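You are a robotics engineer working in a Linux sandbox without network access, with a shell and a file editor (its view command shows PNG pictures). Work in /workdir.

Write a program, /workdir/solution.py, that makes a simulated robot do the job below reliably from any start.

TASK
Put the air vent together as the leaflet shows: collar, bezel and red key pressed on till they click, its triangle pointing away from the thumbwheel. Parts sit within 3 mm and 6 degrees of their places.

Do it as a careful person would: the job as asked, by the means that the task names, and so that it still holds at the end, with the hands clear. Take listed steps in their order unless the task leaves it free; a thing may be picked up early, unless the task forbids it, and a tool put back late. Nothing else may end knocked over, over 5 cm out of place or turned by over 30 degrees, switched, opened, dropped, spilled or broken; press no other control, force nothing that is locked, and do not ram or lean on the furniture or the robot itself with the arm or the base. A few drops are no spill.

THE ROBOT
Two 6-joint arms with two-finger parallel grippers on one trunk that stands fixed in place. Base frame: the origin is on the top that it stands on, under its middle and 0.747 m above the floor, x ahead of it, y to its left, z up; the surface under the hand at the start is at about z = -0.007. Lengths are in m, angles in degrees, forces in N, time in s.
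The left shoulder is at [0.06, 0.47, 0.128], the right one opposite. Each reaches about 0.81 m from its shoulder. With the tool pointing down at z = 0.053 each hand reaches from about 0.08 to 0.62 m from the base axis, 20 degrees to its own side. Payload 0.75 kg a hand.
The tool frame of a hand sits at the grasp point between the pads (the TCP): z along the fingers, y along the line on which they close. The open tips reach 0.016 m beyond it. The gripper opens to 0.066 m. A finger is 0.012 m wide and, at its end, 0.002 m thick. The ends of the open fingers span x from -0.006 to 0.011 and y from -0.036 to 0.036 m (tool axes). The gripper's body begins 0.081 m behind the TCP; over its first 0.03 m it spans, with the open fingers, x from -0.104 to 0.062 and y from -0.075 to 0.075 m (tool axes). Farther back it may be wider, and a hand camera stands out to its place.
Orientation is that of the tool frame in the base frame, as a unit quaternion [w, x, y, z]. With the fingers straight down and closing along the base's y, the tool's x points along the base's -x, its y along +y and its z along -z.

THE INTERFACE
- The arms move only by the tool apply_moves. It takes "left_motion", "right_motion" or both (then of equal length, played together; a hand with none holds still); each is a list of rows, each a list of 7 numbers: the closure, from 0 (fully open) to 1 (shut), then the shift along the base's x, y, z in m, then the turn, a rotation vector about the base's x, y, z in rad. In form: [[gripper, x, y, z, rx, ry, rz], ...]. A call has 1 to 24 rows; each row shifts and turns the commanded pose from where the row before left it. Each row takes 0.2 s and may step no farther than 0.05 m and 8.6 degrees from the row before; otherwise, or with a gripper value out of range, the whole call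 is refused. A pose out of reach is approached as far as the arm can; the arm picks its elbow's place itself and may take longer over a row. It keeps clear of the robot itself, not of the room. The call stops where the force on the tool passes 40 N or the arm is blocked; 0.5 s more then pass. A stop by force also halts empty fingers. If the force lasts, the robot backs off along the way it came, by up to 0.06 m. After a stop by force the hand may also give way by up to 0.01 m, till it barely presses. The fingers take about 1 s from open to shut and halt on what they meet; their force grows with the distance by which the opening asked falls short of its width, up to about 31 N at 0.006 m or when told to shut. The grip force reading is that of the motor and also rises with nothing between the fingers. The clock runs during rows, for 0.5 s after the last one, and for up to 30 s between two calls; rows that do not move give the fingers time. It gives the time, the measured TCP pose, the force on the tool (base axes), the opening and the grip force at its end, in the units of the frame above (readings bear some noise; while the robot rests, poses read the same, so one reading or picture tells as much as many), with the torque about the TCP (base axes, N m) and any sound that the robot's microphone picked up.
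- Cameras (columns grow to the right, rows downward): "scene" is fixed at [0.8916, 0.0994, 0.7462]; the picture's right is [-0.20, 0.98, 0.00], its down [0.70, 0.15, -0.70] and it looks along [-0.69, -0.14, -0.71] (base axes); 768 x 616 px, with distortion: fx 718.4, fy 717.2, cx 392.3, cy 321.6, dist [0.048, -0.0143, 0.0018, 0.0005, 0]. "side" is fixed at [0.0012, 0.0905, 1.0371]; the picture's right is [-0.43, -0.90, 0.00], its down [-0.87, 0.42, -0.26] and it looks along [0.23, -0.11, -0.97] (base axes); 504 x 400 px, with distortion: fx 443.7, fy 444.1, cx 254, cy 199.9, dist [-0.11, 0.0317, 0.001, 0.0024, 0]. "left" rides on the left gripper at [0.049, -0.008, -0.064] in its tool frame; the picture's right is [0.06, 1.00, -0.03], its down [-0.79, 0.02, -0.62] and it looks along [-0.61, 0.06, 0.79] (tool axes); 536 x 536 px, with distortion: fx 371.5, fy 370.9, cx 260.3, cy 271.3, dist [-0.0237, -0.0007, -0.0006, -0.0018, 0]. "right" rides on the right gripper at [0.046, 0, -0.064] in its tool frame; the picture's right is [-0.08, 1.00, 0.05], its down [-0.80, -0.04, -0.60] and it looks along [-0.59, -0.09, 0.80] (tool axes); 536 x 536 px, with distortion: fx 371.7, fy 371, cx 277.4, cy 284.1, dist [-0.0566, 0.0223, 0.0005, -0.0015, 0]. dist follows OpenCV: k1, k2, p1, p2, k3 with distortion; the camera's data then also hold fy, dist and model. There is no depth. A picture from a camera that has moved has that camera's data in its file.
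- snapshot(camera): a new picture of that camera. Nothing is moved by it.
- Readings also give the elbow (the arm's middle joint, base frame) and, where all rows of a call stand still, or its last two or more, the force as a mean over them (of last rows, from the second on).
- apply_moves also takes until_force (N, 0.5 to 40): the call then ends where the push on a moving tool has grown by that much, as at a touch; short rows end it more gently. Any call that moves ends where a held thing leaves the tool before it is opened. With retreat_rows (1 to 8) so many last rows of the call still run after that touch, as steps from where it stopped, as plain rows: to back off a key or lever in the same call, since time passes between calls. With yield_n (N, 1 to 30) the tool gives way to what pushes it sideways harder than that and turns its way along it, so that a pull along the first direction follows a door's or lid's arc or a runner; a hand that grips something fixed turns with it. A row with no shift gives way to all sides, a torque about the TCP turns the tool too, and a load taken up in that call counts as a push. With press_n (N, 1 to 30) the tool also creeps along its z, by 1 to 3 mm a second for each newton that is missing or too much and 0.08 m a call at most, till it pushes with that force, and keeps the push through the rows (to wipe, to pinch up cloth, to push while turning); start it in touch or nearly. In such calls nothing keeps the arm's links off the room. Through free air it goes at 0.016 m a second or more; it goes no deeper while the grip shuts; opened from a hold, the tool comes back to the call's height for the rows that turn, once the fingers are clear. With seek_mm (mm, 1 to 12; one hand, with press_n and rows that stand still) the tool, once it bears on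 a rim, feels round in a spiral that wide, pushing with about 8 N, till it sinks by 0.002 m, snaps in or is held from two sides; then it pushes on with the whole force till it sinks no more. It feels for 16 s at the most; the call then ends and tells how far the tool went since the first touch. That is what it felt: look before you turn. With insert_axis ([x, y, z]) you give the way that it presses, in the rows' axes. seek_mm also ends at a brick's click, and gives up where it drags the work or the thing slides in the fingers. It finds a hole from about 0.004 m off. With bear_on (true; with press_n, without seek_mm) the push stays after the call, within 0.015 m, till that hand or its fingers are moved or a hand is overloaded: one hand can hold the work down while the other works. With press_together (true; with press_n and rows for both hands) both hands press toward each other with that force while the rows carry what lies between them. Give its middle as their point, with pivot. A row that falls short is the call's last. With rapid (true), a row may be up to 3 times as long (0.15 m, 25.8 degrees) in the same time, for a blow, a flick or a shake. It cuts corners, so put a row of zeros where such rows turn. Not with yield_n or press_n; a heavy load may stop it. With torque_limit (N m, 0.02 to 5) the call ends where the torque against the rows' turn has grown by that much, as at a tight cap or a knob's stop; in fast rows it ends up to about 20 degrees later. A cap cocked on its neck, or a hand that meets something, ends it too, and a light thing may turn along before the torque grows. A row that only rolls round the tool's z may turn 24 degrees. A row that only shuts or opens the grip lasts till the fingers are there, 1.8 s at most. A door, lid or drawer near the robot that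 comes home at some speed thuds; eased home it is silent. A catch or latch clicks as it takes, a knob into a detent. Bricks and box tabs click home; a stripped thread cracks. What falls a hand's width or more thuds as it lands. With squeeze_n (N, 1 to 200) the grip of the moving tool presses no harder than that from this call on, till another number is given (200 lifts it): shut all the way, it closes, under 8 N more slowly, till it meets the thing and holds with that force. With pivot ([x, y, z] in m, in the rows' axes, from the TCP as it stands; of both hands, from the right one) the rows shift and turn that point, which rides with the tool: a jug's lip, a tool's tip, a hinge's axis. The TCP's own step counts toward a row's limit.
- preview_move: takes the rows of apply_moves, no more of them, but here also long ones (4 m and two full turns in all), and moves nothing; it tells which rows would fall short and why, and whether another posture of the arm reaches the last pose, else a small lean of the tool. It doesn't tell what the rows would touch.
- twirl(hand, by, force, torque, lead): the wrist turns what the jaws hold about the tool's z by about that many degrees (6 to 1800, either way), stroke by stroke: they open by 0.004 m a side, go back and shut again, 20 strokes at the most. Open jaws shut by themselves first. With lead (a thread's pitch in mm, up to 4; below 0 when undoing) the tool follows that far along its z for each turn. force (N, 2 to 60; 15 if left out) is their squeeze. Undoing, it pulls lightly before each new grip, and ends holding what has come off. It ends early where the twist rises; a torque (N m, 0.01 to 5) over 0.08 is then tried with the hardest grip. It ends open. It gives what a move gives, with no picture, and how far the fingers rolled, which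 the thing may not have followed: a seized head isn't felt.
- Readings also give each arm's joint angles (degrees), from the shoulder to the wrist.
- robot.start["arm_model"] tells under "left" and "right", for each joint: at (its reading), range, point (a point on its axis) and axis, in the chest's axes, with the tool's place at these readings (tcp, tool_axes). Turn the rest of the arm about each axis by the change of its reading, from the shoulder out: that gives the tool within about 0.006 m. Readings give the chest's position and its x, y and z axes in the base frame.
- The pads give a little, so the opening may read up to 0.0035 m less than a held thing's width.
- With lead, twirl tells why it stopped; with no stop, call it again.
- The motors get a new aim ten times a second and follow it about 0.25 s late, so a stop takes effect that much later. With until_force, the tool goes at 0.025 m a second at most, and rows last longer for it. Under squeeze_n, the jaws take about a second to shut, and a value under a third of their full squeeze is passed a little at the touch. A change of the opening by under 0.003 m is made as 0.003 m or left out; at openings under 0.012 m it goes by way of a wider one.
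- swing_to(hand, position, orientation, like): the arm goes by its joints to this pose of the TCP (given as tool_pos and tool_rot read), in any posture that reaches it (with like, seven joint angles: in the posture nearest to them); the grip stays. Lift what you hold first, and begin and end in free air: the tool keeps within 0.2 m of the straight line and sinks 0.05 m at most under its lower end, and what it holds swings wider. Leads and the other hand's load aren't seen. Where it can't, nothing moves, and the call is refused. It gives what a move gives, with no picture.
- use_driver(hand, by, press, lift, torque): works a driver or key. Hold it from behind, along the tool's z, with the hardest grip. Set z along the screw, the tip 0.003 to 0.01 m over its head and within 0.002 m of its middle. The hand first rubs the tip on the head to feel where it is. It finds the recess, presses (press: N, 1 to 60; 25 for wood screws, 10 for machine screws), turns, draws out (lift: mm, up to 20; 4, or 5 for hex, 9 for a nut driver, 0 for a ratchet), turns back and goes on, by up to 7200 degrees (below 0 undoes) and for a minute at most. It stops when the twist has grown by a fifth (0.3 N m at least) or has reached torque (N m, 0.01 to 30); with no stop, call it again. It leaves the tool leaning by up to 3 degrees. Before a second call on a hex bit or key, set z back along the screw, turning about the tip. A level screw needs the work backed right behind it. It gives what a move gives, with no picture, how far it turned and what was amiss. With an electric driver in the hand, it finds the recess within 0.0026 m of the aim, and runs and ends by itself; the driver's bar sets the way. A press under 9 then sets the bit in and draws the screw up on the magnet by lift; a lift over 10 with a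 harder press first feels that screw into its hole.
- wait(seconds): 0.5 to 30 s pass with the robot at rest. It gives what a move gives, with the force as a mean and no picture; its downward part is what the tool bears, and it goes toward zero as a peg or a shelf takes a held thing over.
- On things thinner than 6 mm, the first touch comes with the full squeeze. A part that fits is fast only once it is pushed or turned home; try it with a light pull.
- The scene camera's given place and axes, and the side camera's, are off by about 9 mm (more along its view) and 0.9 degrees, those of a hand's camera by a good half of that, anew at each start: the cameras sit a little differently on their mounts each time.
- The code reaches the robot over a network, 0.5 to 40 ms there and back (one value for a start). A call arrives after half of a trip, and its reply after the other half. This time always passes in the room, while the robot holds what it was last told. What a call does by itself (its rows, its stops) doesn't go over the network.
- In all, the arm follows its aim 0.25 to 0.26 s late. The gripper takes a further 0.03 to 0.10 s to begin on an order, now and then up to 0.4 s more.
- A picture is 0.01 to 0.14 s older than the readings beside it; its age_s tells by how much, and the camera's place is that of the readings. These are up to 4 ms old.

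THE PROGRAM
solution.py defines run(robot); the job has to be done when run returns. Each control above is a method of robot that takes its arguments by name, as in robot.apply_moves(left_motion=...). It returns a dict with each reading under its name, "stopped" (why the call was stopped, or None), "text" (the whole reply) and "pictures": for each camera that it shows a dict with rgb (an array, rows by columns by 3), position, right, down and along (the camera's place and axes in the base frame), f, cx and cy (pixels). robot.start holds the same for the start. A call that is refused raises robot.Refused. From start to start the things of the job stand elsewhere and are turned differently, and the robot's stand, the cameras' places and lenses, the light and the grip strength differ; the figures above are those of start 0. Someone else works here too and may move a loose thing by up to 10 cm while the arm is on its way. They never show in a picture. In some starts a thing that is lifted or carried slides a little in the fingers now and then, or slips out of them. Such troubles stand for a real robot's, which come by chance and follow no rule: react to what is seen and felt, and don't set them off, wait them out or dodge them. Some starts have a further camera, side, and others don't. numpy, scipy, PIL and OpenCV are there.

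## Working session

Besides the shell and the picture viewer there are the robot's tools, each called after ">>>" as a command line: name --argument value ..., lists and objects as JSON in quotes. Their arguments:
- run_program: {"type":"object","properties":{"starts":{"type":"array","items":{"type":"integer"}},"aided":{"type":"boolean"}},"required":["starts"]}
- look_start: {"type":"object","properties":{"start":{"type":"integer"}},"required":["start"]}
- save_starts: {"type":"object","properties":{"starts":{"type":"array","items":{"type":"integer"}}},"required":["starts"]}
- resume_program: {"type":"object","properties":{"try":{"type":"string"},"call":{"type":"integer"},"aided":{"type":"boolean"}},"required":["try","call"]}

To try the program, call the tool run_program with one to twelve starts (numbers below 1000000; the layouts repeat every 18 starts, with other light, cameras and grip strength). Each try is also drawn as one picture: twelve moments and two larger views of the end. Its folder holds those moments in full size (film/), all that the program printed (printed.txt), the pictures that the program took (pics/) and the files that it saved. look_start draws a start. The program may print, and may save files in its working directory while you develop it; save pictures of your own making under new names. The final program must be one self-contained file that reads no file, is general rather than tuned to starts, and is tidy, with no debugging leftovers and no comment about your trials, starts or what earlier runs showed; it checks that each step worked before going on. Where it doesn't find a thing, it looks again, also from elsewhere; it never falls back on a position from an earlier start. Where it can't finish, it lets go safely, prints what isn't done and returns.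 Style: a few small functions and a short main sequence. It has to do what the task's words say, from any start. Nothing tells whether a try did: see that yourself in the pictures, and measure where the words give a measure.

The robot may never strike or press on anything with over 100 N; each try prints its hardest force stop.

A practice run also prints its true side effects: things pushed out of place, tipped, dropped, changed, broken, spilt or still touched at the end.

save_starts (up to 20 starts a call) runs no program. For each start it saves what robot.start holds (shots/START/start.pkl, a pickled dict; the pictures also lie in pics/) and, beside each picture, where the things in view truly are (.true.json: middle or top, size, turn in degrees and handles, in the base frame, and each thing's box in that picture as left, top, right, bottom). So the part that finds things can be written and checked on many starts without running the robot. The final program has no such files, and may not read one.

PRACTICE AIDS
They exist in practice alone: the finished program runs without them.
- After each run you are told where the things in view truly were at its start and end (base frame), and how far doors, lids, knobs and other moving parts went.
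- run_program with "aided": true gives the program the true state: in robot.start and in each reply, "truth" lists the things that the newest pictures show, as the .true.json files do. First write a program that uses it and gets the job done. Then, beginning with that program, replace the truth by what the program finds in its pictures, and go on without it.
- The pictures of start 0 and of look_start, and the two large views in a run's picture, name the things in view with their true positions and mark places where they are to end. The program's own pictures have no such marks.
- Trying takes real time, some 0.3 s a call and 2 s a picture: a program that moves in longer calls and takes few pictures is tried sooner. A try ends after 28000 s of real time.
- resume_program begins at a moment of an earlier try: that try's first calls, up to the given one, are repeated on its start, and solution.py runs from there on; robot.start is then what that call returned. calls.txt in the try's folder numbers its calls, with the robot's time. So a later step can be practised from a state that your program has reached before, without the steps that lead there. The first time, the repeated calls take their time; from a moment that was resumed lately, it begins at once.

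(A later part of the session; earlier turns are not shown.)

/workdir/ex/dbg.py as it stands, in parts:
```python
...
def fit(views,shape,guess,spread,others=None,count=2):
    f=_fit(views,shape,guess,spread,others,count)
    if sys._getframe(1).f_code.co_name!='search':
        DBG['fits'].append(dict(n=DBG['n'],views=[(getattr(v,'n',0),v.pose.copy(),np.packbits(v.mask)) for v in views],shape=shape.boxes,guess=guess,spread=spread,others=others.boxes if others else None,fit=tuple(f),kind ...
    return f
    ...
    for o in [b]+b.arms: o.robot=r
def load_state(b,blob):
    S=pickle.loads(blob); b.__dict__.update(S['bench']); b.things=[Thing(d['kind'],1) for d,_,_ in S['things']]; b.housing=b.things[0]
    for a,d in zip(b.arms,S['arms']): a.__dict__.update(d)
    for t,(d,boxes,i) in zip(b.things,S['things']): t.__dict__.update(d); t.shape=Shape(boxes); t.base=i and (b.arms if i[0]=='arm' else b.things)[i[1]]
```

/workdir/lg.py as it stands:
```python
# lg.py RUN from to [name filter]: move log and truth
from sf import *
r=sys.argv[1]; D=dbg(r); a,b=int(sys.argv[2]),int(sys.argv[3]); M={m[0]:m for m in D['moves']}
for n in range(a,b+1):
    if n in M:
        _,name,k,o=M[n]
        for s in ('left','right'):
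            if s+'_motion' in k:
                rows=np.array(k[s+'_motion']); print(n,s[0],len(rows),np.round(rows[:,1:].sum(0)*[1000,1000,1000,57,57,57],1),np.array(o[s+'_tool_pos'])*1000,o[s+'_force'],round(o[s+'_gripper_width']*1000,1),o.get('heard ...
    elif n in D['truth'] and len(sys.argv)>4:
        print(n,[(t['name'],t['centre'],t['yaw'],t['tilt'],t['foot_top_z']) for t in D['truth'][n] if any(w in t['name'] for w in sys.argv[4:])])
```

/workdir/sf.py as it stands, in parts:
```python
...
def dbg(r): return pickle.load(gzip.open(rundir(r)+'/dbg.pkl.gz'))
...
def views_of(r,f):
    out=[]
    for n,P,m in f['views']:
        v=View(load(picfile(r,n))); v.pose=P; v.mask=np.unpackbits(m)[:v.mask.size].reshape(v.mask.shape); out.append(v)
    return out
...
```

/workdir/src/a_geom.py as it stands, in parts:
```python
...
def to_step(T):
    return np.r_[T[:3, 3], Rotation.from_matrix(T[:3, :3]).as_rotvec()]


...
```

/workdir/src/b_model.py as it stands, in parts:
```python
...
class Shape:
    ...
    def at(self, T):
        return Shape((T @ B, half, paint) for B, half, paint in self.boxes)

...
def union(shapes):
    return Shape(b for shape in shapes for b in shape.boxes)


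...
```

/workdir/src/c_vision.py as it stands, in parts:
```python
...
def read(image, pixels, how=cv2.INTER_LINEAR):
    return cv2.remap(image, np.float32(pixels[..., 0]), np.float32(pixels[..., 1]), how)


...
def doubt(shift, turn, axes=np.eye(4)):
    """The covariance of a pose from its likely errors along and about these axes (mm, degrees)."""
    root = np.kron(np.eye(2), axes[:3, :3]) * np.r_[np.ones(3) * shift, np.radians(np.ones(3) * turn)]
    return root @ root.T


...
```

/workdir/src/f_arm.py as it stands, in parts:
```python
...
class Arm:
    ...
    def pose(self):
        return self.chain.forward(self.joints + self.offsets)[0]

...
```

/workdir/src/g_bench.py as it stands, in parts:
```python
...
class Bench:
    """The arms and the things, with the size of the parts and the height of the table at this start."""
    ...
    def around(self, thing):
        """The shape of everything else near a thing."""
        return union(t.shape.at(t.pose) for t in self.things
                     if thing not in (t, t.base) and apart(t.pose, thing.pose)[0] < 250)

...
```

```bash
cd /workdir && python3 lg.py 012_start18 475 585 key bezel collar | awk '$1<497 || $1>540' | cut -c1-260; python3 lg.py 012_start159 640 876 key bezel collar | grep -E "\[\(|snap|pop" | cut -c1-250
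```

```text
475 [('vent collar', [0.296, -0.001, 0.05], -90.0, 0, [0.032, 0.068]), ('vent bezel', [0.296, -0.001, 0.074], -91.0, 0, [0.065, 0.084]), ('hazard key', [0.49, -0.087, -0.001], 54.0, 0, [-0.007, 0.006])]
476 l 9 [ 39.6 200.   51.   30.1  30.9  35. ] [255.8 371.4 277.9] [-6.1, 1.9, -6.7] 65.8  
477 r 5 [ 36.8 -39.5 -13.4  -1.8   2.1   0.3] [301.1 -63.4 105.7] [4.1, 6.7, 2.5] 13.9  
478 r 2 [0. 0. 0. 0. 0. 0.] [300.7 -63.1 105.8] [2.8, 4.7, 2.9] 0.0  
479 r 1 [ 0.2 -0.1 -2.6  0.5 -0.1 -0.1] [300.2 -63.3 101.9] [4.9, 8.0, 1.4] 0.0  
480 r 1 [-1.6  1.5 -3.3  0.3 -0.2  0.2] [299.5 -61.9  99.8] [4.1, 6.0, 2.6] 0.0  
481 r 1 [ 2.2  0.1  2.8  0.1 -0.2 -0.1] [299.9 -62.1  99.7] [3.3, 6.0, -0.3] 0.0  
482 r 1 [-0.6  0.3 -0.   0.   0.1 -0. ] [299.9 -62.1  99.7] [4.1, 6.3, -0.1] 0.0  
483 r 1 [-0.1  0.   0.   0.   0.  -0. ] [299.6 -62.   99.7] [4.2, 8.1, 0.4] 0.0  
484 r 1 [ -0.4  -1.6 -11.4  -0.9   0.3  -0.1] [299.2 -62.8  96.3] [0.3, 0.3, 4.2] 0.0  
485 r 1 [ 1.2  2.  -1.3  0.2 -0.2 -0. ] [299.2 -62.8  94.4] [-5.8, -9.5, 2.4] 0.0  
486 r 3 [-1.3 -2.1  1.8 -0.2  0.1  0. ] [299.2 -62.8  94.4] [2.7, 2.6, 5.3] 0.0  
487 r 3 [-0.9 -1.4 -4.9 -0.6  0.4 -0. ] [299.2 -62.9  94.3] [2.1, 3.7, 8.3] 0.0  
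488 r 3 [-0.9 -1.4 -4.9 -0.6  0.4 -0. ] [299.1 -63.   93.7] [1.5, 2.9, 11.4] 0.0  
489 r 3 [-0.9 -1.5 -4.8 -0.6  0.4 -0. ] [299.  -63.1  93.7] [-2.9, -3.7, 12.9] 0.0  
490 r 3 [-0.9 -1.5 -4.8 -0.6  0.4 -0. ] [299.  -63.2  93.7] [3.4, 4.8, 19.9] 0.0  
491 r 3 [-1.  -1.6 -4.8 -0.6  0.4 -0. ] [299.1 -63.2  93.6] [6.0, 7.9, 27.2] 0.0  
492 r 3 [-1.  -1.6 -4.7 -0.6  0.4 -0. ] [299.1 -63.3  93.7] [1.1, 1.8, 28.4] 0.0  
493 r 3 [-1.  -1.7 -4.7 -0.6  0.4 -0. ] [299.1 -63.3  93.5] [6.0, 8.2, 35.2] 0.0  
494 r 3 [ 7.4 12.  38.6  4.8 -3.   0. ] [298.9 -62.9  94.2] [1.0, 0.8, 1.4] 0.0  
495 r 1 [ 0.4  1.1 11.8  0.8 -0.5  0. ] [299.  -63.   96.6] [0.4, 2.1, -5.1] 0.0  
496 r 1 [-0.1 -0.1  4.6  0.  -0.  -0. ] [299.4 -62.3 100.2] [0.5, 2.1, -5.8] 0.0  
541 r 1 [-3.  -0.5 -2.7 -0.4  0.4  0.2] [329.9 -85.7 103.9] [1.7, -3.3, 8.0] 23.2  
542 r 1 [ 0.2  0.5  4.9  0.1 -1.4  0.5] [328.6 -85.5 102.9] [-1.5, -6.1, 2.7] 23.2  
543 r 1 [-0.4 -0.1  1.3  0.3  0.7 -0.4] [328.6 -85.3 102.9] [0.4, -4.6, 2.1] 23.2  
544 r 1 [-0.1 -0.5 -2.8  0.4  0.3 -0.1] [328.6 -85.4 103. ] [2.6, -1.5, 4.8] 23.2  
545 r 1 [-0.   4.3  8.3 -3.4 -5.3 -0.4] [327.6 -84.6 102. ] [-2.5, -8.3, -2.1] 23.2  
546 r 1 [-3.5  0.4 -6.7 -4.7 -3.3 -0.1] [326.3 -83.7 101.1] [-4.3, -11.6, -0.4] 23.2  
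547 r 1 [-2.2  1.1 -6.9 -4.6 -3.5 -0.5] [325.2 -82.9 100.8] [-5.0, -14.1, 5.6] 23.2  
548 r 1 [-0.1 -0.1  3.8  0.2 -0.9 -0.1] [325.1 -82.8 101. ] [3.0, -3.4, 5.7] 23.2  
549 r 1 [ 0.1 -0.6  0.9  0.5  0.9 -0.4] [325.2 -82.8 101.1] [3.3, -3.1, 5.4] 23.2  
550 r 1 [-1.9  0.7 -7.1 -0.6  0.5  0.3] [325.1 -82.9 100.9] [-2.7, -12.4, 7.0] 23.2  
551 r 1 [ 1.3  0.4  5.8  0.4 -1.2  0.4] [325.1 -82.8 100.8] [1.9, -6.0, 4.8] 23.2  
552 r 1 [ 0.1 -0.8 -0.  -0.2  0.   0. ] [325.1 -82.9 100.8] [1.8, -6.3, 4.4] 23.2  
553 r 1 [ 0.7  0.5 -0.1  0.1 -0.2 -0. ] [325.1 -82.8 100.7] [1.7, -5.3, 4.9] 23.2  
554 r 1 [ 3.7 -3.4 -6.3 -0.3  1.3 -0.6] [325.4 -82.9 100.4] [-4.7, -12.7, 7.2] 23.2 snap 
555 r 1 [-0.3 -0.8  3.5  0.4 -0.2 -0.2] [325.5 -82.9 100.1] [5.1, 0.1, 8.5] 23.2  
556 [('vent collar', [0.296, -0.001, 0.05], -90.0, 0, [0.032, 0.068]), ('vent bezel', [0.296, -0.001, 0.074], -90.0, 1, [0.063, 0.085]), ('hazard key', [0.317, -0.075, 0.085], -90.0, 2, [0.078, 0.092])]
557 [('vent collar', [0.296, -0.001, 0.05], -90.0, 0, [0.032, 0.068]), ('vent bezel', [0.296, -0.001, 0.074], -90.0, 1, [0.063, 0.085]), ('hazard key', [0.317, -0.075, 0.085], -90.0, 2, [0.078, 0.092])]
558 [('vent collar', [0.296, -0.001, 0.05], -90.0, 0, [0.032, 0.068]), ('vent bezel', [0.296, -0.001, 0.074], -90.0, 1, [0.063, 0.085]), ('hazard key', [0.317, -0.075, 0.085], -90.0, 2, [0.078, 0.092])]
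559 r 1 [ 5.1 -2.4  4.7 -0.  -0.5 -0.3] [325.5 -82.8 100.1] [-0.7, -4.2, 2.0] 23.2  
560 r 2 [0. 0. 0. 0. 0. 0.] [325.8 -82.6 100.1] [7.0, 7.3, 2.6] 33.1  
561 r 1 [ 1.1  1.3 12.4  0.9 -0.6  0.1] [322.4 -80.6 102.2] [-0.9, -0.9, -4.5] 33.1  
562 r 1 [ 2.7 -2.   5.4 -0.1 -0.2 -0.2] [321.9 -80.3 106. ] [1.2, 3.3, -6.0] 33.1  
563 r 1 [ 1.5 -1.1  5.8 -0.  -0.2 -0.4] [323.2 -81.1 110.4] [1.9, 0.5, -6.5] 33.1  
564 r 1 [ 0.1 -0.1  5.9  0.3  0.1 -0.1] [324.7 -81.9 116.9] [1.6, 1.9, -5.9] 33.1  
565 [('vent collar', [0.296, -0.001, 0.05], -90.0, 0, [0.032, 0.068]), ('vent bezel', [0.296, -0.001, 0.074], -90.0, 0, [0.065, 0.084]), ('hazard key', [0.318, -0.075, 0.085], -90.0, 0, [0.079, 0.092])]
566 l 15 [  9.9 273.2  55.3  28.9  28.7  36.4] [252.7 372.4 280.5] [0.4, -1.3, -5.8] 65.8  
567 r 14 [-6.1 -0.4 -1.3  9.  -8.4 88.8] [321.  -81.7 119.3] [9.9, 13.0, 0.4] 33.1  
568 r 2 [0. 0. 0. 0. 0. 0.] [320.3 -81.3 119.5] [8.1, 12.2, -1.3] 0.0  
569 r 1 [  0.4  -0.7 -11.8  -0.3   0.2  -0.6] [319.2 -82.1 113.2] [6.1, 9.4, 1.5] 0.0  
570 r 1 [ 3.1  3.7 -4.2  0.3  0.1  0.3] [320.5 -80.5 111.8] [-7.3, -10.4, -1.3] 0.0  
571 r 1 [-1.2 -2.2  3.6  0.1  0.1 -0.1] [321.  -80.8 111.7] [0.1, 1.4, -1.3] 0.0  
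572 r 1 [-1.2 -0.6 -8.1 -0.1 -0.2  0.1] [321.4 -80.3 107.6] [3.8, 5.9, 3.2] 0.0  
573 r 3 [ 0.1  0.2 -1.7 -0.4  0.2  0. ] [321.7 -80.5 106.9] [5.9, 8.1, 7.8] 0.0  
574 r 3 [-0.9 -1.3 -4.9 -0.6  0.4 -0. ] [321.7 -80.6 106.9] [2.5, 2.3, 6.8] 0.0  
575 r 3 [-0.9 -1.3 -4.9 -0.6  0.4 -0. ] [321.4 -80.5 106.5] [2.3, 4.8, 12.2] 0.0  
576 r 3 [-0.9 -1.3 -4.8 -0.6  0.4 -0. ] [321.3 -80.6 106.5] [-0.8, -1.3, 13.1] 0.0  
577 r 3 [-1.  -1.4 -4.8 -0.6  0.4 -0. ] [321.3 -80.7 106.4] [4.3, 6.1, 19.9] 0.0  
578 r 3 [-1.  -1.4 -4.8 -0.6  0.4 -0. ] [321.3 -80.7 106.4] [0.8, -0.7, 22.8] 0.0 pop 
579 r 2 [ 5.5  7.9 29.1  3.5 -2.4  0. ] [321.4 -81.5 107. ] [-0.2, -1.4, -0.2] 0.0  
580 r 1 [ 0.7 -0.2 11.3  0.7 -0.6  0. ] [321.4 -81.7 109.2] [1.4, 1.9, -6.2] 0.0  
581 r 1 [-0.1 -0.1  4.7 -0.  -0.   0. ] [321.5 -81.6 113.6] [1.9, 1.6, -6.7] 0.0  
582 r 1 [-0.1 -0.1  4.6  0.  -0.1 -0. ] [321.8 -81.4 117.8] [2.1, 2.3, -6.2] 0.0  
583 r 14 [ -76.7 -301.6  148.1  -15.5    9.9  -63.2] [ 248.4 -377.9  283.7] [7.7, 2.6, 4.1] 0.0  
584 [('vent collar', [0.296, -0.001, 0.05], -90.0, 0, [0.032, 0.068]), ('vent bezel', [0.296, -0.002, 0.074], -91.0, 0, [0.064, 0.084]), ('hazard key', [0.317, -0.076, 0.085], -90.0, 0, [0.079, 0.092])]
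585 [('vent collar', [0.296, -0.001, 0.05], -90.0, 0, [0.032, 0.068]), ('vent bezel', [0.296, -0.002, 0.074], -91.0, 0, [0.064, 0.084]), ('hazard key', [0.317, -0.076, 0.085], -90.0, 0, [0.079, 0.092])]
642 [('vent collar', [0.21, -0.066, 0.054], -79.0, 0, [0.035, 0.072]), ('vent bezel', [0.204, -0.065, 0.084], -79.0, 1, [0.072, 0.096]), ('hazard key', [0.142, -0.212, 0.001], -78.0, 0, [-0.006, 0.008])]
657 r 1 [ 0.   0.6 -0.   0.2 -0.  -0.1] [ 225.2 -113.7  104.4] [-0.8, -3.8, 21.2] 0.0 snap 
675 [('vent collar', [0.211, -0.066, 0.054], -79.0, 0, [0.035, 0.073]), ('vent bezel', [0.205, -0.063, 0.084], -80.0, 1, [0.072, 0.096]), ('hazard key', [0.142, -0.212, 0.001], -78.0, 0, [-0.006, 0.008])]
690 [('vent collar', [0.211, -0.066, 0.054], -79.0, 0, [0.035, 0.073]), ('vent bezel', [0.205, -0.063, 0.084], -80.0, 1, [0.072, 0.096]), ('hazard key', [0.25, -0.139, 0.108], -78.0, 16, [0.097, 0.119])]
691 [('vent collar', [0.211, -0.066, 0.054], -79.0, 0, [0.035, 0.073]), ('vent bezel', [0.205, -0.063, 0.084], -80.0, 1, [0.072, 0.096]), ('hazard key', [0.25, -0.139, 0.108], -78.0, 16, [0.097, 0.119])]
692 [('vent collar', [0.211, -0.066, 0.054], -79.0, 0, [0.035, 0.073]), ('vent bezel', [0.205, -0.063, 0.084], -80.0, 1, [0.072, 0.096]), ('hazard key', [0.25, -0.139, 0.108], -78.0, 16, [0.097, 0.119])]
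731 [('vent collar', [0.211, -0.066, 0.054], -79.0, 0, [0.035, 0.073]), ('vent bezel', [0.21, -0.06, 0.085], -82.0, 2, [0.072, 0.099]), ('hazard key', [0.248, -0.132, 0.1], -78.0, 3, [0.092, 0.107])]
732 [('vent collar', [0.211, -0.066, 0.054], -79.0, 0, [0.035, 0.073]), ('vent bezel', [0.21, -0.06, 0.085], -82.0, 2, [0.072, 0.099]), ('hazard key', [0.248, -0.132, 0.1], -78.0, 3, [0.092, 0.107])]
733 [('vent collar', [0.211, -0.066, 0.054], -79.0, 0, [0.035, 0.073]), ('vent bezel', [0.21, -0.06, 0.085], -82.0, 2, [0.072, 0.099]), ('hazard key', [0.248, -0.132, 0.1], -78.0, 3, [0.092, 0.107])]
740 [('vent collar', [0.211, -0.066, 0.054], -79.0, 0, [0.035, 0.073]), ('vent bezel', [0.213, -0.064, 0.084], -82.0, 2, [0.071, 0.096]), ('hazard key', [0.252, -0.14, 0.109], -78.0, 16, [0.098, 0.12])]
741 [('vent collar', [0.211, -0.066, 0.054], -79.0, 0, [0.035, 0.073]), ('vent bezel', [0.213, -0.064, 0.084], -82.0, 2, [0.071, 0.096]), ('hazard key', [0.252, -0.14, 0.109], -78.0, 16, [0.098, 0.12])]
742 [('vent collar', [0.211, -0.066, 0.054], -79.0, 0, [0.035, 0.073]), ('vent bezel', [0.213, -0.064, 0.084], -82.0, 2, [0.071, 0.096]), ('hazard key', [0.252, -0.14, 0.109], -78.0, 16, [0.098, 0.12])]
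779 [('vent collar', [0.211, -0.065, 0.054], -79.0, 0, [0.035, 0.073]), ('vent bezel', [0.209, -0.063, 0.084], -79.0, 2, [0.072, 0.095]), ('hazard key', [0.249, -0.131, 0.099], -79.0, 2, [0.092, 0.107])]
780 [('vent collar', [0.211, -0.065, 0.054], -79.0, 0, [0.035, 0.073]), ('vent bezel', [0.209, -0.063, 0.084], -79.0, 2, [0.072, 0.095]), ('hazard key', [0.249, -0.131, 0.099], -79.0, 2, [0.092, 0.107])]
781 [('vent collar', [0.211, -0.065, 0.054], -79.0, 0, [0.035, 0.073]), ('vent bezel', [0.209, -0.063, 0.084], -79.0, 2, [0.072, 0.095]), ('hazard key', [0.249, -0.131, 0.099], -79.0, 2, [0.092, 0.107])]
788 [('vent collar', [0.211, -0.066, 0.054], -79.0, 0, [0.035, 0.073]), ('vent bezel', [0.2, -0.066, 0.08], -74.0, 2, [0.067, 0.094]), ('hazard key', [0.248, -0.138, 0.109], -79.0, 16, [0.098, 0.12])]
789 [('vent collar', [0.211, -0.066, 0.054], -79.0, 0, [0.035, 0.073]), ('vent bezel', [0.2, -0.066, 0.08], -74.0, 2, [0.067, 0.094]), ('hazard key', [0.248, -0.138, 0.109], -79.0, 16, [0.098, 0.12])]
790 [('vent collar', [0.211, -0.066, 0.054], -79.0, 0, [0.035, 0.073]), ('vent bezel', [0.2, -0.066, 0.08], -74.0, 2, [0.067, 0.094]), ('hazard key', [0.248, -0.138, 0.109], -79.0, 16, [0.098, 0.12])]
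829 [('vent collar', [0.211, -0.066, 0.054], -79.0, 0, [0.035, 0.073]), ('vent bezel', [0.2, -0.066, 0.082], -74.0, 0, [0.072, 0.092]), ('hazard key', [0.246, -0.13, 0.099], -79.0, 1, [0.092, 0.106])]
830 [('vent collar', [0.211, -0.066, 0.054], -79.0, 0, [0.035, 0.073]), ('vent bezel', [0.2, -0.066, 0.082], -74.0, 0, [0.072, 0.092]), ('hazard key', [0.246, -0.13, 0.099], -79.0, 1, [0.092, 0.106])]
831 [('vent collar', [0.211, -0.066, 0.054], -79.0, 0, [0.035, 0.073]), ('vent bezel', [0.2, -0.066, 0.082], -74.0, 0, [0.072, 0.092]), ('hazard key', [0.246, -0.13, 0.099], -79.0, 1, [0.092, 0.106])]
842 [('vent collar', [0.211, -0.066, 0.054], -79.0, 0, [0.035, 0.073]), ('vent bezel', [0.2, -0.066, 0.08], -74.0, 2, [0.067, 0.094]), ('hazard key', [0.249, -0.131, 0.097], -80.0, 13, [0.088, 0.106])]
867 r 3 [-0.9 -1.6 -3.6 -0.6  0.3 -0. ] [ 254.5 -134.9  117.9] [6.4, 4.3, 30.5] 0.0 pop 
875 [('vent collar', [0.211, -0.065, 0.054], -79.0, 0, [0.035, 0.072]), ('vent bezel', [0.199, -0.066, 0.08], -74.0, 2, [0.067, 0.094]), ('hazard key', [0.247, -0.13, 0.097], -74.0, 13, [0.088, 0.106])]
876 [('vent collar', [0.211, -0.065, 0.054], -79.0, 0, [0.035, 0.072]), ('vent bezel', [0.199, -0.066, 0.08], -74.0, 2, [0.067, 0.094]), ('hazard key', [0.247, -0.13, 0.097], -74.0, 13, [0.088, 0.106])]
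```

```bash
cd /workdir && cat >> sf.py <<'E'
def state(r,n,D=None):
    D=D or dbg(r)
    class R: start=D['start']
    src=open('/workdir/ex/dbg.py').read(); exec(src[src.index('def load_state'):],globals())
    b=Bench(R); load_state(b,D['states'][max(k for k in D['states'] if k<=n)]); return b
E
cat > t.py <<'E'
from sf import *
for r in ('012_start99','012_start18','012_start58','012_start159','012_start139'):
    D=dbg(r); print(r,[(m[0],m[3]['heard']) for m in D['moves'] if 'heard' in m[3]])
    for f in D['fits']:
        if len(f['views'])==3 and f['n']>255:
            b=state(r,f['n'],D); V=views_of(r,f)[1:]; H=b.housing
            for v in V:
                g=fit([v],H.shape,H.pose,doubt(1,.3),union(t.shape.at(t.pose) for t in b.things if t.base is H)); v.pose=H.pose@inv(g.pose)@v.pose
            o=''
            for t in b.things:
                if t.base is H and t.kind in('collar','bezel'):
                    g=fit(V,t.shape,t.pose,doubt((.03,.03,2),.005),b.around(t)); o+=f' {t.kind} {g.score:.2f} {to_step(inv(t.pose)@g.pose)[:3]}'
            print(f['n'],o)
E
python3 t.py
```

```text
012_start99 [(246, 'snap'), (487, 'snap'), (537, 'snap')]
269  collar 0.69 [ 0.   -0.01  0.44]
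296  collar 0.54 [ 0.  -0.   2.6]
329  collar 0.68 [ 0.01 -0.02  1.07]
344  collar 0.66 [ 0.01 -0.02  0.86]
376  collar 0.66 [0.   0.   0.97]
403  collar 0.70 [-0.    0.01  0.79]
430  collar 0.62 [ 0.   -0.    0.88]
462  collar 0.47 [-0.   -0.01 -1.22]
516  collar 0.46 [ 0.   -0.   -0.23] bezel 0.74 [ 0.   -0.03  1.34]
553  collar 0.48 [ 0.   -0.    0.17] bezel 0.78 [ 0.   -0.01  1.44]
012_start18 [(248, 'snap'), (554, 'snap'), (578, 'pop')]
272  collar 0.65 [-0.   -0.01  0.48]
300  collar 0.58 [ 0.   -0.01  0.73]
327  collar 0.63 [ 0.   -0.01  0.48]
353  collar 0.65 [ 0.   -0.01  0.51]
381  collar 0.70 [ 0.   -0.01  0.54]
409  collar 0.73 [-0.   -0.    0.51]
436  collar 0.55 [ 0.   -0.01  0.7 ]
468  collar 0.44 [-0.    0.    8.72]
524  collar 0.58 [-0.   -0.    1.13] bezel 0.70 [-0.01  0.    2.05]
558  collar 0.57 [-0.   -0.    0.68] bezel 0.69 [-0.01  0.01  1.21]
012_start58 [(243, 'snap')]
273  collar 0.64 [-0.   -0.01  0.27]
298  collar 0.60 [-0.   -0.    0.14]
331  collar 0.63 [ 0.   -0.01  0.32]
356  collar 0.59 [ 0.   -0.    0.22]
385  collar 0.63 [ 0.01 -0.01  0.71]
405  collar 0.64 [ 0.   -0.01  0.83]
431  collar 0.64 [ 0.   -0.01  0.9 ]
462  collar 0.42 [ 0.   -0.    0.01]
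472  collar 0.63 [ 0.   -0.01  0.07]
503  collar 0.41 [ 0.   -0.    0.43]
515  collar 0.64 [ 0.   -0.02  0.01]
547  collar 0.42 [-0.    0.    0.75]
614  collar 0.55 [-0.   -0.   -0.66] bezel 0.54 [ 0.01 -0.02 -0.04]
654  collar 0.59 [-0.   -0.   -1.04] bezel 0.50 [ 0.   -0.01  1.34]
664  collar 0.55 [-0.  -0.  -0.9] bezel 0.52 [ 0.01 -0.02 -0.91]
701  collar 0.58 [-0.   -0.   -1.35] bezel 0.48 [ 0.   -0.01  1.89]
714  collar 0.48 [-0.   -0.    0.19] bezel 0.36 [ 0.   -0.01 -3.76]
755  collar 0.47 [-0.   -0.    0.19] bezel 0.40 [ 0.   -0.   -6.23]
012_start159 [(657, 'snap'), (867, 'pop')]
273  collar 0.71 [ 0.   -0.01  1.05]
293  collar 0.63 [ 0.01 -0.01  2.03]
320  collar 0.70 [ 0.01 -0.02  1.81]
346  collar 0.67 [ 0.01 -0.02  0.67]
355  collar 0.71 [0.   0.01 1.37]
381  collar 0.74 [0.   0.01 1.15]
390  collar 0.71 [0.   0.01 1.15]
418  collar 0.64 [ 0.01 -0.02  0.76]
451  collar 0.71 [ 0.01 -0.02  0.75]
477  collar 0.78 [ 0.   -0.    0.49]
507  collar 0.62 [ 0.   -0.01  1.09]
547  collar 0.44 [ 0.   -0.01  0.22]
556  collar 0.61 [ 0.01 -0.    1.75]
586  collar 0.39 [ 0.   -0.01 -3.01]
594  collar 0.59 [ 0.   -0.01  0.26]
631  collar 0.36 [-0.   -0.   -0.91]
692  collar 0.51 [ 0.   -0.01 -0.3 ] bezel 0.52 [ 0.   -0.01 -0.92]
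733  collar 0.50 [ 0.   -0.01 -0.44] bezel 0.43 [ 0.   -0.    2.21]
742  collar 0.55 [ 0.    0.   -0.33] bezel 0.44 [-0.   -0.    6.62]
781  collar 0.41 [ 0.  -0.  -0.4] bezel 0.56 [-0.   -0.    3.02]
790  collar 0.41 [ 0.   -0.01 -0.37] bezel 0.38 [ 0.   -0.01 -4.82]
831  collar 0.40 [-0.   -0.01  0.22] bezel 0.33 [ 0.   -0.    1.79]
012_start139 []
281  collar 0.52 [ 0.   -0.01 -0.23]
311  collar 0.61 [ 0.   -0.01  0.27]
339  collar 0.53 [-0.   -0.    0.27]
370  collar 0.65 [ 0.01 -0.01  1.14]
395  collar 0.65 [-0.    0.    1.07]
426  collar 0.60 [ 0.   -0.02  1.02]
```

```bash
cd /workdir && ls && wc -l src/* ex/* && cat mk.sh && cat src/a_geom.py src/b_model.py src/b_parts.py
```

```text
__pycache__
bundle.py
ctl.py
data
dev.py
ex
heard.py
lg.py
mk.sh
mont.py
old
pics
runs
sf.py
shots
solution.py
src
start0
t.py
t_cal.py
t_find.py
t_h.py
t_leaf.py
t_mount.py
t_plan.py
v
   72 src/a_geom.py
  101 src/b_model.py
   39 src/b_parts.py
  187 src/c_vision.py
   43 src/d_kin.py
   47 src/e_fingers.py
   89 src/f_arm.py
  120 src/g_bench.py
  135 src/h_find.py
   57 src/i_work.py
   44 src/j_handle.py
   48 ex/dbg.py
   14 ex/e1.py
   30 ex/e2.py
   35 ex/e3.py
   39 ex/survey.py
 1100 total
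#!/bin/bash
# usage: mk.sh tail.py  -> solution.py
cd /workdir; cat src/[a-y]_*.py "$@" > solution.py; python3 -m py_compile solution.py && wc -l solution.py
"""Puts the air vent together: vanes, collar, slats, thumbwheel, bezel, red key.

Every thing is a model made of boxes whose edges are fitted to the pictures. The hands are steered by what their own
cameras see, since the arms' readings are too rough for the fits. Lengths are in mm, poses are 4 x 4 matrices.
"""
import collections
import itertools

import cv2
import numpy as np
from numpy.linalg import inv, norm
from scipy.optimize import least_squares
from scipy.spatial.transform import Rotation


# ---------------------------------------------------------------- poses

def pose(at=(0, 0, 0), yaw=0.0, pitch=0.0, roll=0.0):
    T = np.eye(4)
    T[:3, :3] = Rotation.from_euler("ZYX", [yaw, pitch, roll], degrees=True).as_matrix()
    T[:3, 3] = at
    return T


def from_step(step):
    """The pose for a shift and a rotation vector (rad)."""
    T = np.eye(4)
    T[:3, :3] = Rotation.from_rotvec(step[3:]).as_matrix()
    T[:3, 3] = step[:3]
    return T


def to_step(T):
    return np.r_[T[:3, 3], Rotation.from_matrix(T[:3, :3]).as_rotvec()]


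def gap(start, end):
    """Shift and rotation vector from one pose to another, in the axes in which both are given."""
    return np.r_[end[:3, 3] - start[:3, 3], Rotation.from_matrix(end[:3, :3] @ start[:3, :3].T).as_rotvec()]


def moved(T, step):
    out = from_step(np.r_[0, 0, 0, step[3:]]) @ T
    out[:3, 3] = T[:3, 3] + step[:3]
    return out


def raised(T, by):
    return pose((0, 0, by)) @ T


def stretched(T, by):
    return pose(T[:3, 3] * (by - 1)) @ T


def apart(one, other):
    """The distance and the angle (degrees) between two poses."""
    step = gap(one, other)
    return norm(step[:3]), np.degrees(norm(step[3:]))


def apply(T, points):
    return np.asarray(points) @ T[:3, :3].T + T[:3, 3]


def yaw_of(T):
    return np.degrees(np.arctan2(T[1, 0], T[0, 0]))


def unit(v):
    return v / (norm(v, axis=-1, keepdims=True) + 1e-9)


# ---------------------------------------------------------------- shapes

# Rough (red, blue) values of a material's top faces and of its side faces.
PAINTS = {"table": ((60, 120), (60, 120)), "wood": ((200, 125), (120, 60)), "black": ((48, 55), (9, 9)),
          "grey": ((125, 140), (48, 55)), "chrome": ((180, 190), (70, 85)), "white": ((235, 235), (140, 135)),
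          "shaded": ((165, 160), (140, 135)), "red": ((220, 45), (150, 20))}
SHADES = np.log(np.array(list(PAINTS.values()), float) + 15)


class Shape:
    """A union of boxes, each with a pose, half sizes and a paint."""

    def __init__(self, boxes=()):
        self.boxes = list(boxes)
        self.poses = np.array([b[0] for b in self.boxes], np.float32).reshape(-1, 4, 4)
        self.halves = np.array([b[1] for b in self.boxes], np.float32).reshape(-1, 3)
        self.paints = np.array([list(PAINTS).index(b[2]) for b in self.boxes], int)
        self._edges = None

    def __add__(self, other):
        return Shape(self.boxes + other.boxes)

    def at(self, T):
        return Shape((T @ B, half, paint) for B, half, paint in self.boxes)

    def scaled(self, by):
        return Shape((stretched(B, by), half * by, paint) for B, half, paint in self.boxes)

    def local(self, points):
        """The points in every box's own axes: boxes by points by 3."""
        return (np.float32(points)[None] - self.poses[:, None, :3, 3]) @ self.poses[:, :3, :3]

    def distance(self, points):
        return norm(np.maximum(np.abs(self.local(points)) - self.halves[:, None], 0), axis=2).min(0)

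    def paint_at(self, points):
        inside = (np.abs(self.local(points)) < self.halves[:, None]).all(2)
        return np.where(inside.any(0), self.paints[inside.argmax(0)], 0)

    def edges(self):
        """Points on the creases and paint borders, their directions, and weights that are low where shadows lie."""
        if self._edges is None:
            spacing = np.clip(self.halves.max() / 15, 1.5, 3.5)
            found = []
            for B, half, _ in self.boxes:
                for k, a, b in itertools.product(range(3), (-1, 1), (-1, 1)):
                    (along, u, v), size = np.roll(B[:3, :3].T, -k, 0), np.roll(half, -k)
                    n = int(round(2 * size[0] / spacing))
                    middle = B[:3, 3] + a * size[1] * u + b * size[2] * v
                    found += [(middle + size[0] * ((2 * i + 1) / n - 1) * along, along, u, v) for i in range(n)]
            points, along, u, v = np.array(found).transpose(1, 0, 2)
            around = np.sort([self.paint_at(points + a * u + b * v) for a in (-.3, .3) for b in (-.3, .3)], axis=0)
            solid = (around > 0).sum(0)
            keep = (solid % 2 == 1) | ((solid == 2) & (around[2] != around[3]))
            shaded = (solid == 3) | (points[:, 2] < points[:, 2].min() + 0.1)
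            self._edges = points[keep], along[keep], np.where(shaded, 0.25, 1)[keep]
        return self._edges

    def cast(self, eye, rays, shrink=0.0):
        """How far along each ray it meets the shape, and the shade there (the table's where it misses)."""
        start = self.local([eye])
        slope = 1 / (np.float32(rays)[None] @ self.poses[:, :3, :3] + np.float32(1e-9))
        middle, reach = -start * slope, np.abs(slope) * (self.halves[:, None] - shrink)
        near, far = middle - reach, middle + reach
        enter = np.maximum(np.maximum(near[..., 0], near[..., 1]), near[..., 2])
        enter[(enter > np.minimum(np.minimum(far[..., 0], far[..., 1]), far[..., 2])) | (enter < 0)] = np.inf
        hit, each = enter.argmin(0), np.arange(len(rays))
        upright = np.abs(self.poses[hit, 2, near[hit, each].argmax(1)]) < 0.5
        return enter[hit, each], SHADES[np.where(enter[hit, each] < np.inf, self.paints[hit], 0), upright.astype(int)]


def box(xs, ys, zs, paint):
    """A box from three ranges; a single number stands for minus to plus that much."""
    spans = np.array([(-s, s) if np.isscalar(s) else sorted(s) for s in (xs, ys, zs)], float)
    return Shape([(pose(spans.mean(1)), (spans[:, 1] - spans[:, 0]) / 2, paint)])


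def union(shapes):
    return Shape(b for shape in shapes for b in shape.boxes)


def twice(shape):
    return shape + shape.at(pose(yaw=180))


def frame(outer, inner, zs, paint):
    return twice(box(outer[0], (inner[1], outer[1]), zs, paint) + box((inner[0], outer[0]), inner[1], zs, paint))


def comb(half, ys, zs, notches, paint):
    """A wall along x with notches in its top."""
    ends = [-half] + [x + side * 3.4 for x in notches for side in (-1, 1)] + [half]
    teeth = [box(ends[i:i + 2], ys, (zs[1] - 6, zs[1]), paint) for i in range(0, len(ends), 2)]
    return union(teeth) + box(half, ys, (zs[0], zs[1] - 6), paint)


def drum(half, radius, sides, paint):
    """A cylinder along x."""
    plank = box(half, radius * np.tan(np.pi / sides), radius, paint)
    return union(plank.at(pose(roll=360 * i / sides)) for i in range(sides // 2))

# ---------------------------------------------------------------- the things, at their nominal size

ACROSS = pose(yaw=90)
VANE_SLOTS, SLAT_SLOTS = (-69, -43, -17, 9, 35), (-27, -9, 9, 27)
VANE_RACK, SLAT_RACK = (-64, -32, 0, 32, 64), (-45, -15, 15, 45)
PIN_DEPTH = 3.2  # of a pin's axis under the top of the wall that bears it


def stand(half, length, notches):
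    return (twice(comb(length, (half - 5, half), (0, 28), notches, "white"))
            + box(length, half - 5, (0, 3.3), "shaded")).at(ACROSS)


SKIRT = frame((92.8, 43.8), (90, 41), (0, 7.6), "grey")
SLAT = (box(66, 2, (8.7, 10.7), "chrome") + box(66, 1.5, (-17.3, 8.7), "black") + twice(box((66, 72), 2, 2, "black")))
SHAPES = {
    "housing": union(comb(90, (36 * s, 41 * s), (0, 36), VANE_SLOTS, "black") for s in (-1, 1))
    + box((-90, -85), 36, (0, 36), "black") + box((51, 90), 36, (0, 36), "black") + box(118, 66, (-8, 0), "wood")
    + twice(union(box(xs, ys, (0, 15), "wood")
                  for xs, ys in (((90, 102.6), 24.8), ((42, 78), (41, 53.6)), ((-42, -78), (41, 53.6))))),
    "vane stand": stand(41, 80, VANE_RACK),
    "slat stand": stand(73, 61, SLAT_RACK),
    "wheel stand": stand(17, 16, (0,)),
    "vane": box(35, 1.6, (-17.3, 10.7), "grey") + twice(box((35, 40), 2, 2, "grey")),
    "slat": SLAT,
    "tabbed slat": box(14.4, 4, (5, 16.7), "chrome") + SLAT,
    "collar": twice(box(90, (36, 41), (6, 36), "grey")) + SKIRT
    + union(comb(36, (-x - 5, -x), (6, 36), notches, "grey").at(ACROSS)
            for x, notches in ((-90, SLAT_SLOTS), (51, SLAT_SLOTS), (56, (-14,)), (85, (-14,)))),
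    "thumbwheel": drum(6, 17, 24, "black") + drum(11, 4.5, 8, "black") + box(16, 2, 2, "black"),
    "bezel": frame((90, 41), (85, 36), (6, 14), "chrome") + frame((92.8, 43.8), (90, 41), (0, 7.6), "chrome")
    + box((51, 61), 36, (6, 14), "chrome") + box((61, 85), (5.6, 36), (6, 14), "chrome")
    + box((64.2, 81.8), (14.7, 29.3), (14, 19), "black"),
    "key": union(box(6.5, (3, 4.6), (12.4, 13), "white").at(pose((0, -1.5, 0), yaw)) for yaw in (60, 180, 300))
    + box(12, 10.5, (0, 12.9), "red"),
    "leaflet": box(210, (0, 3), (0, 303), "white").at(pose(roll=-30)),
}
ONE_WAY = ("housing", "collar", "bezel", "key")  # the others are alike from both ends
```

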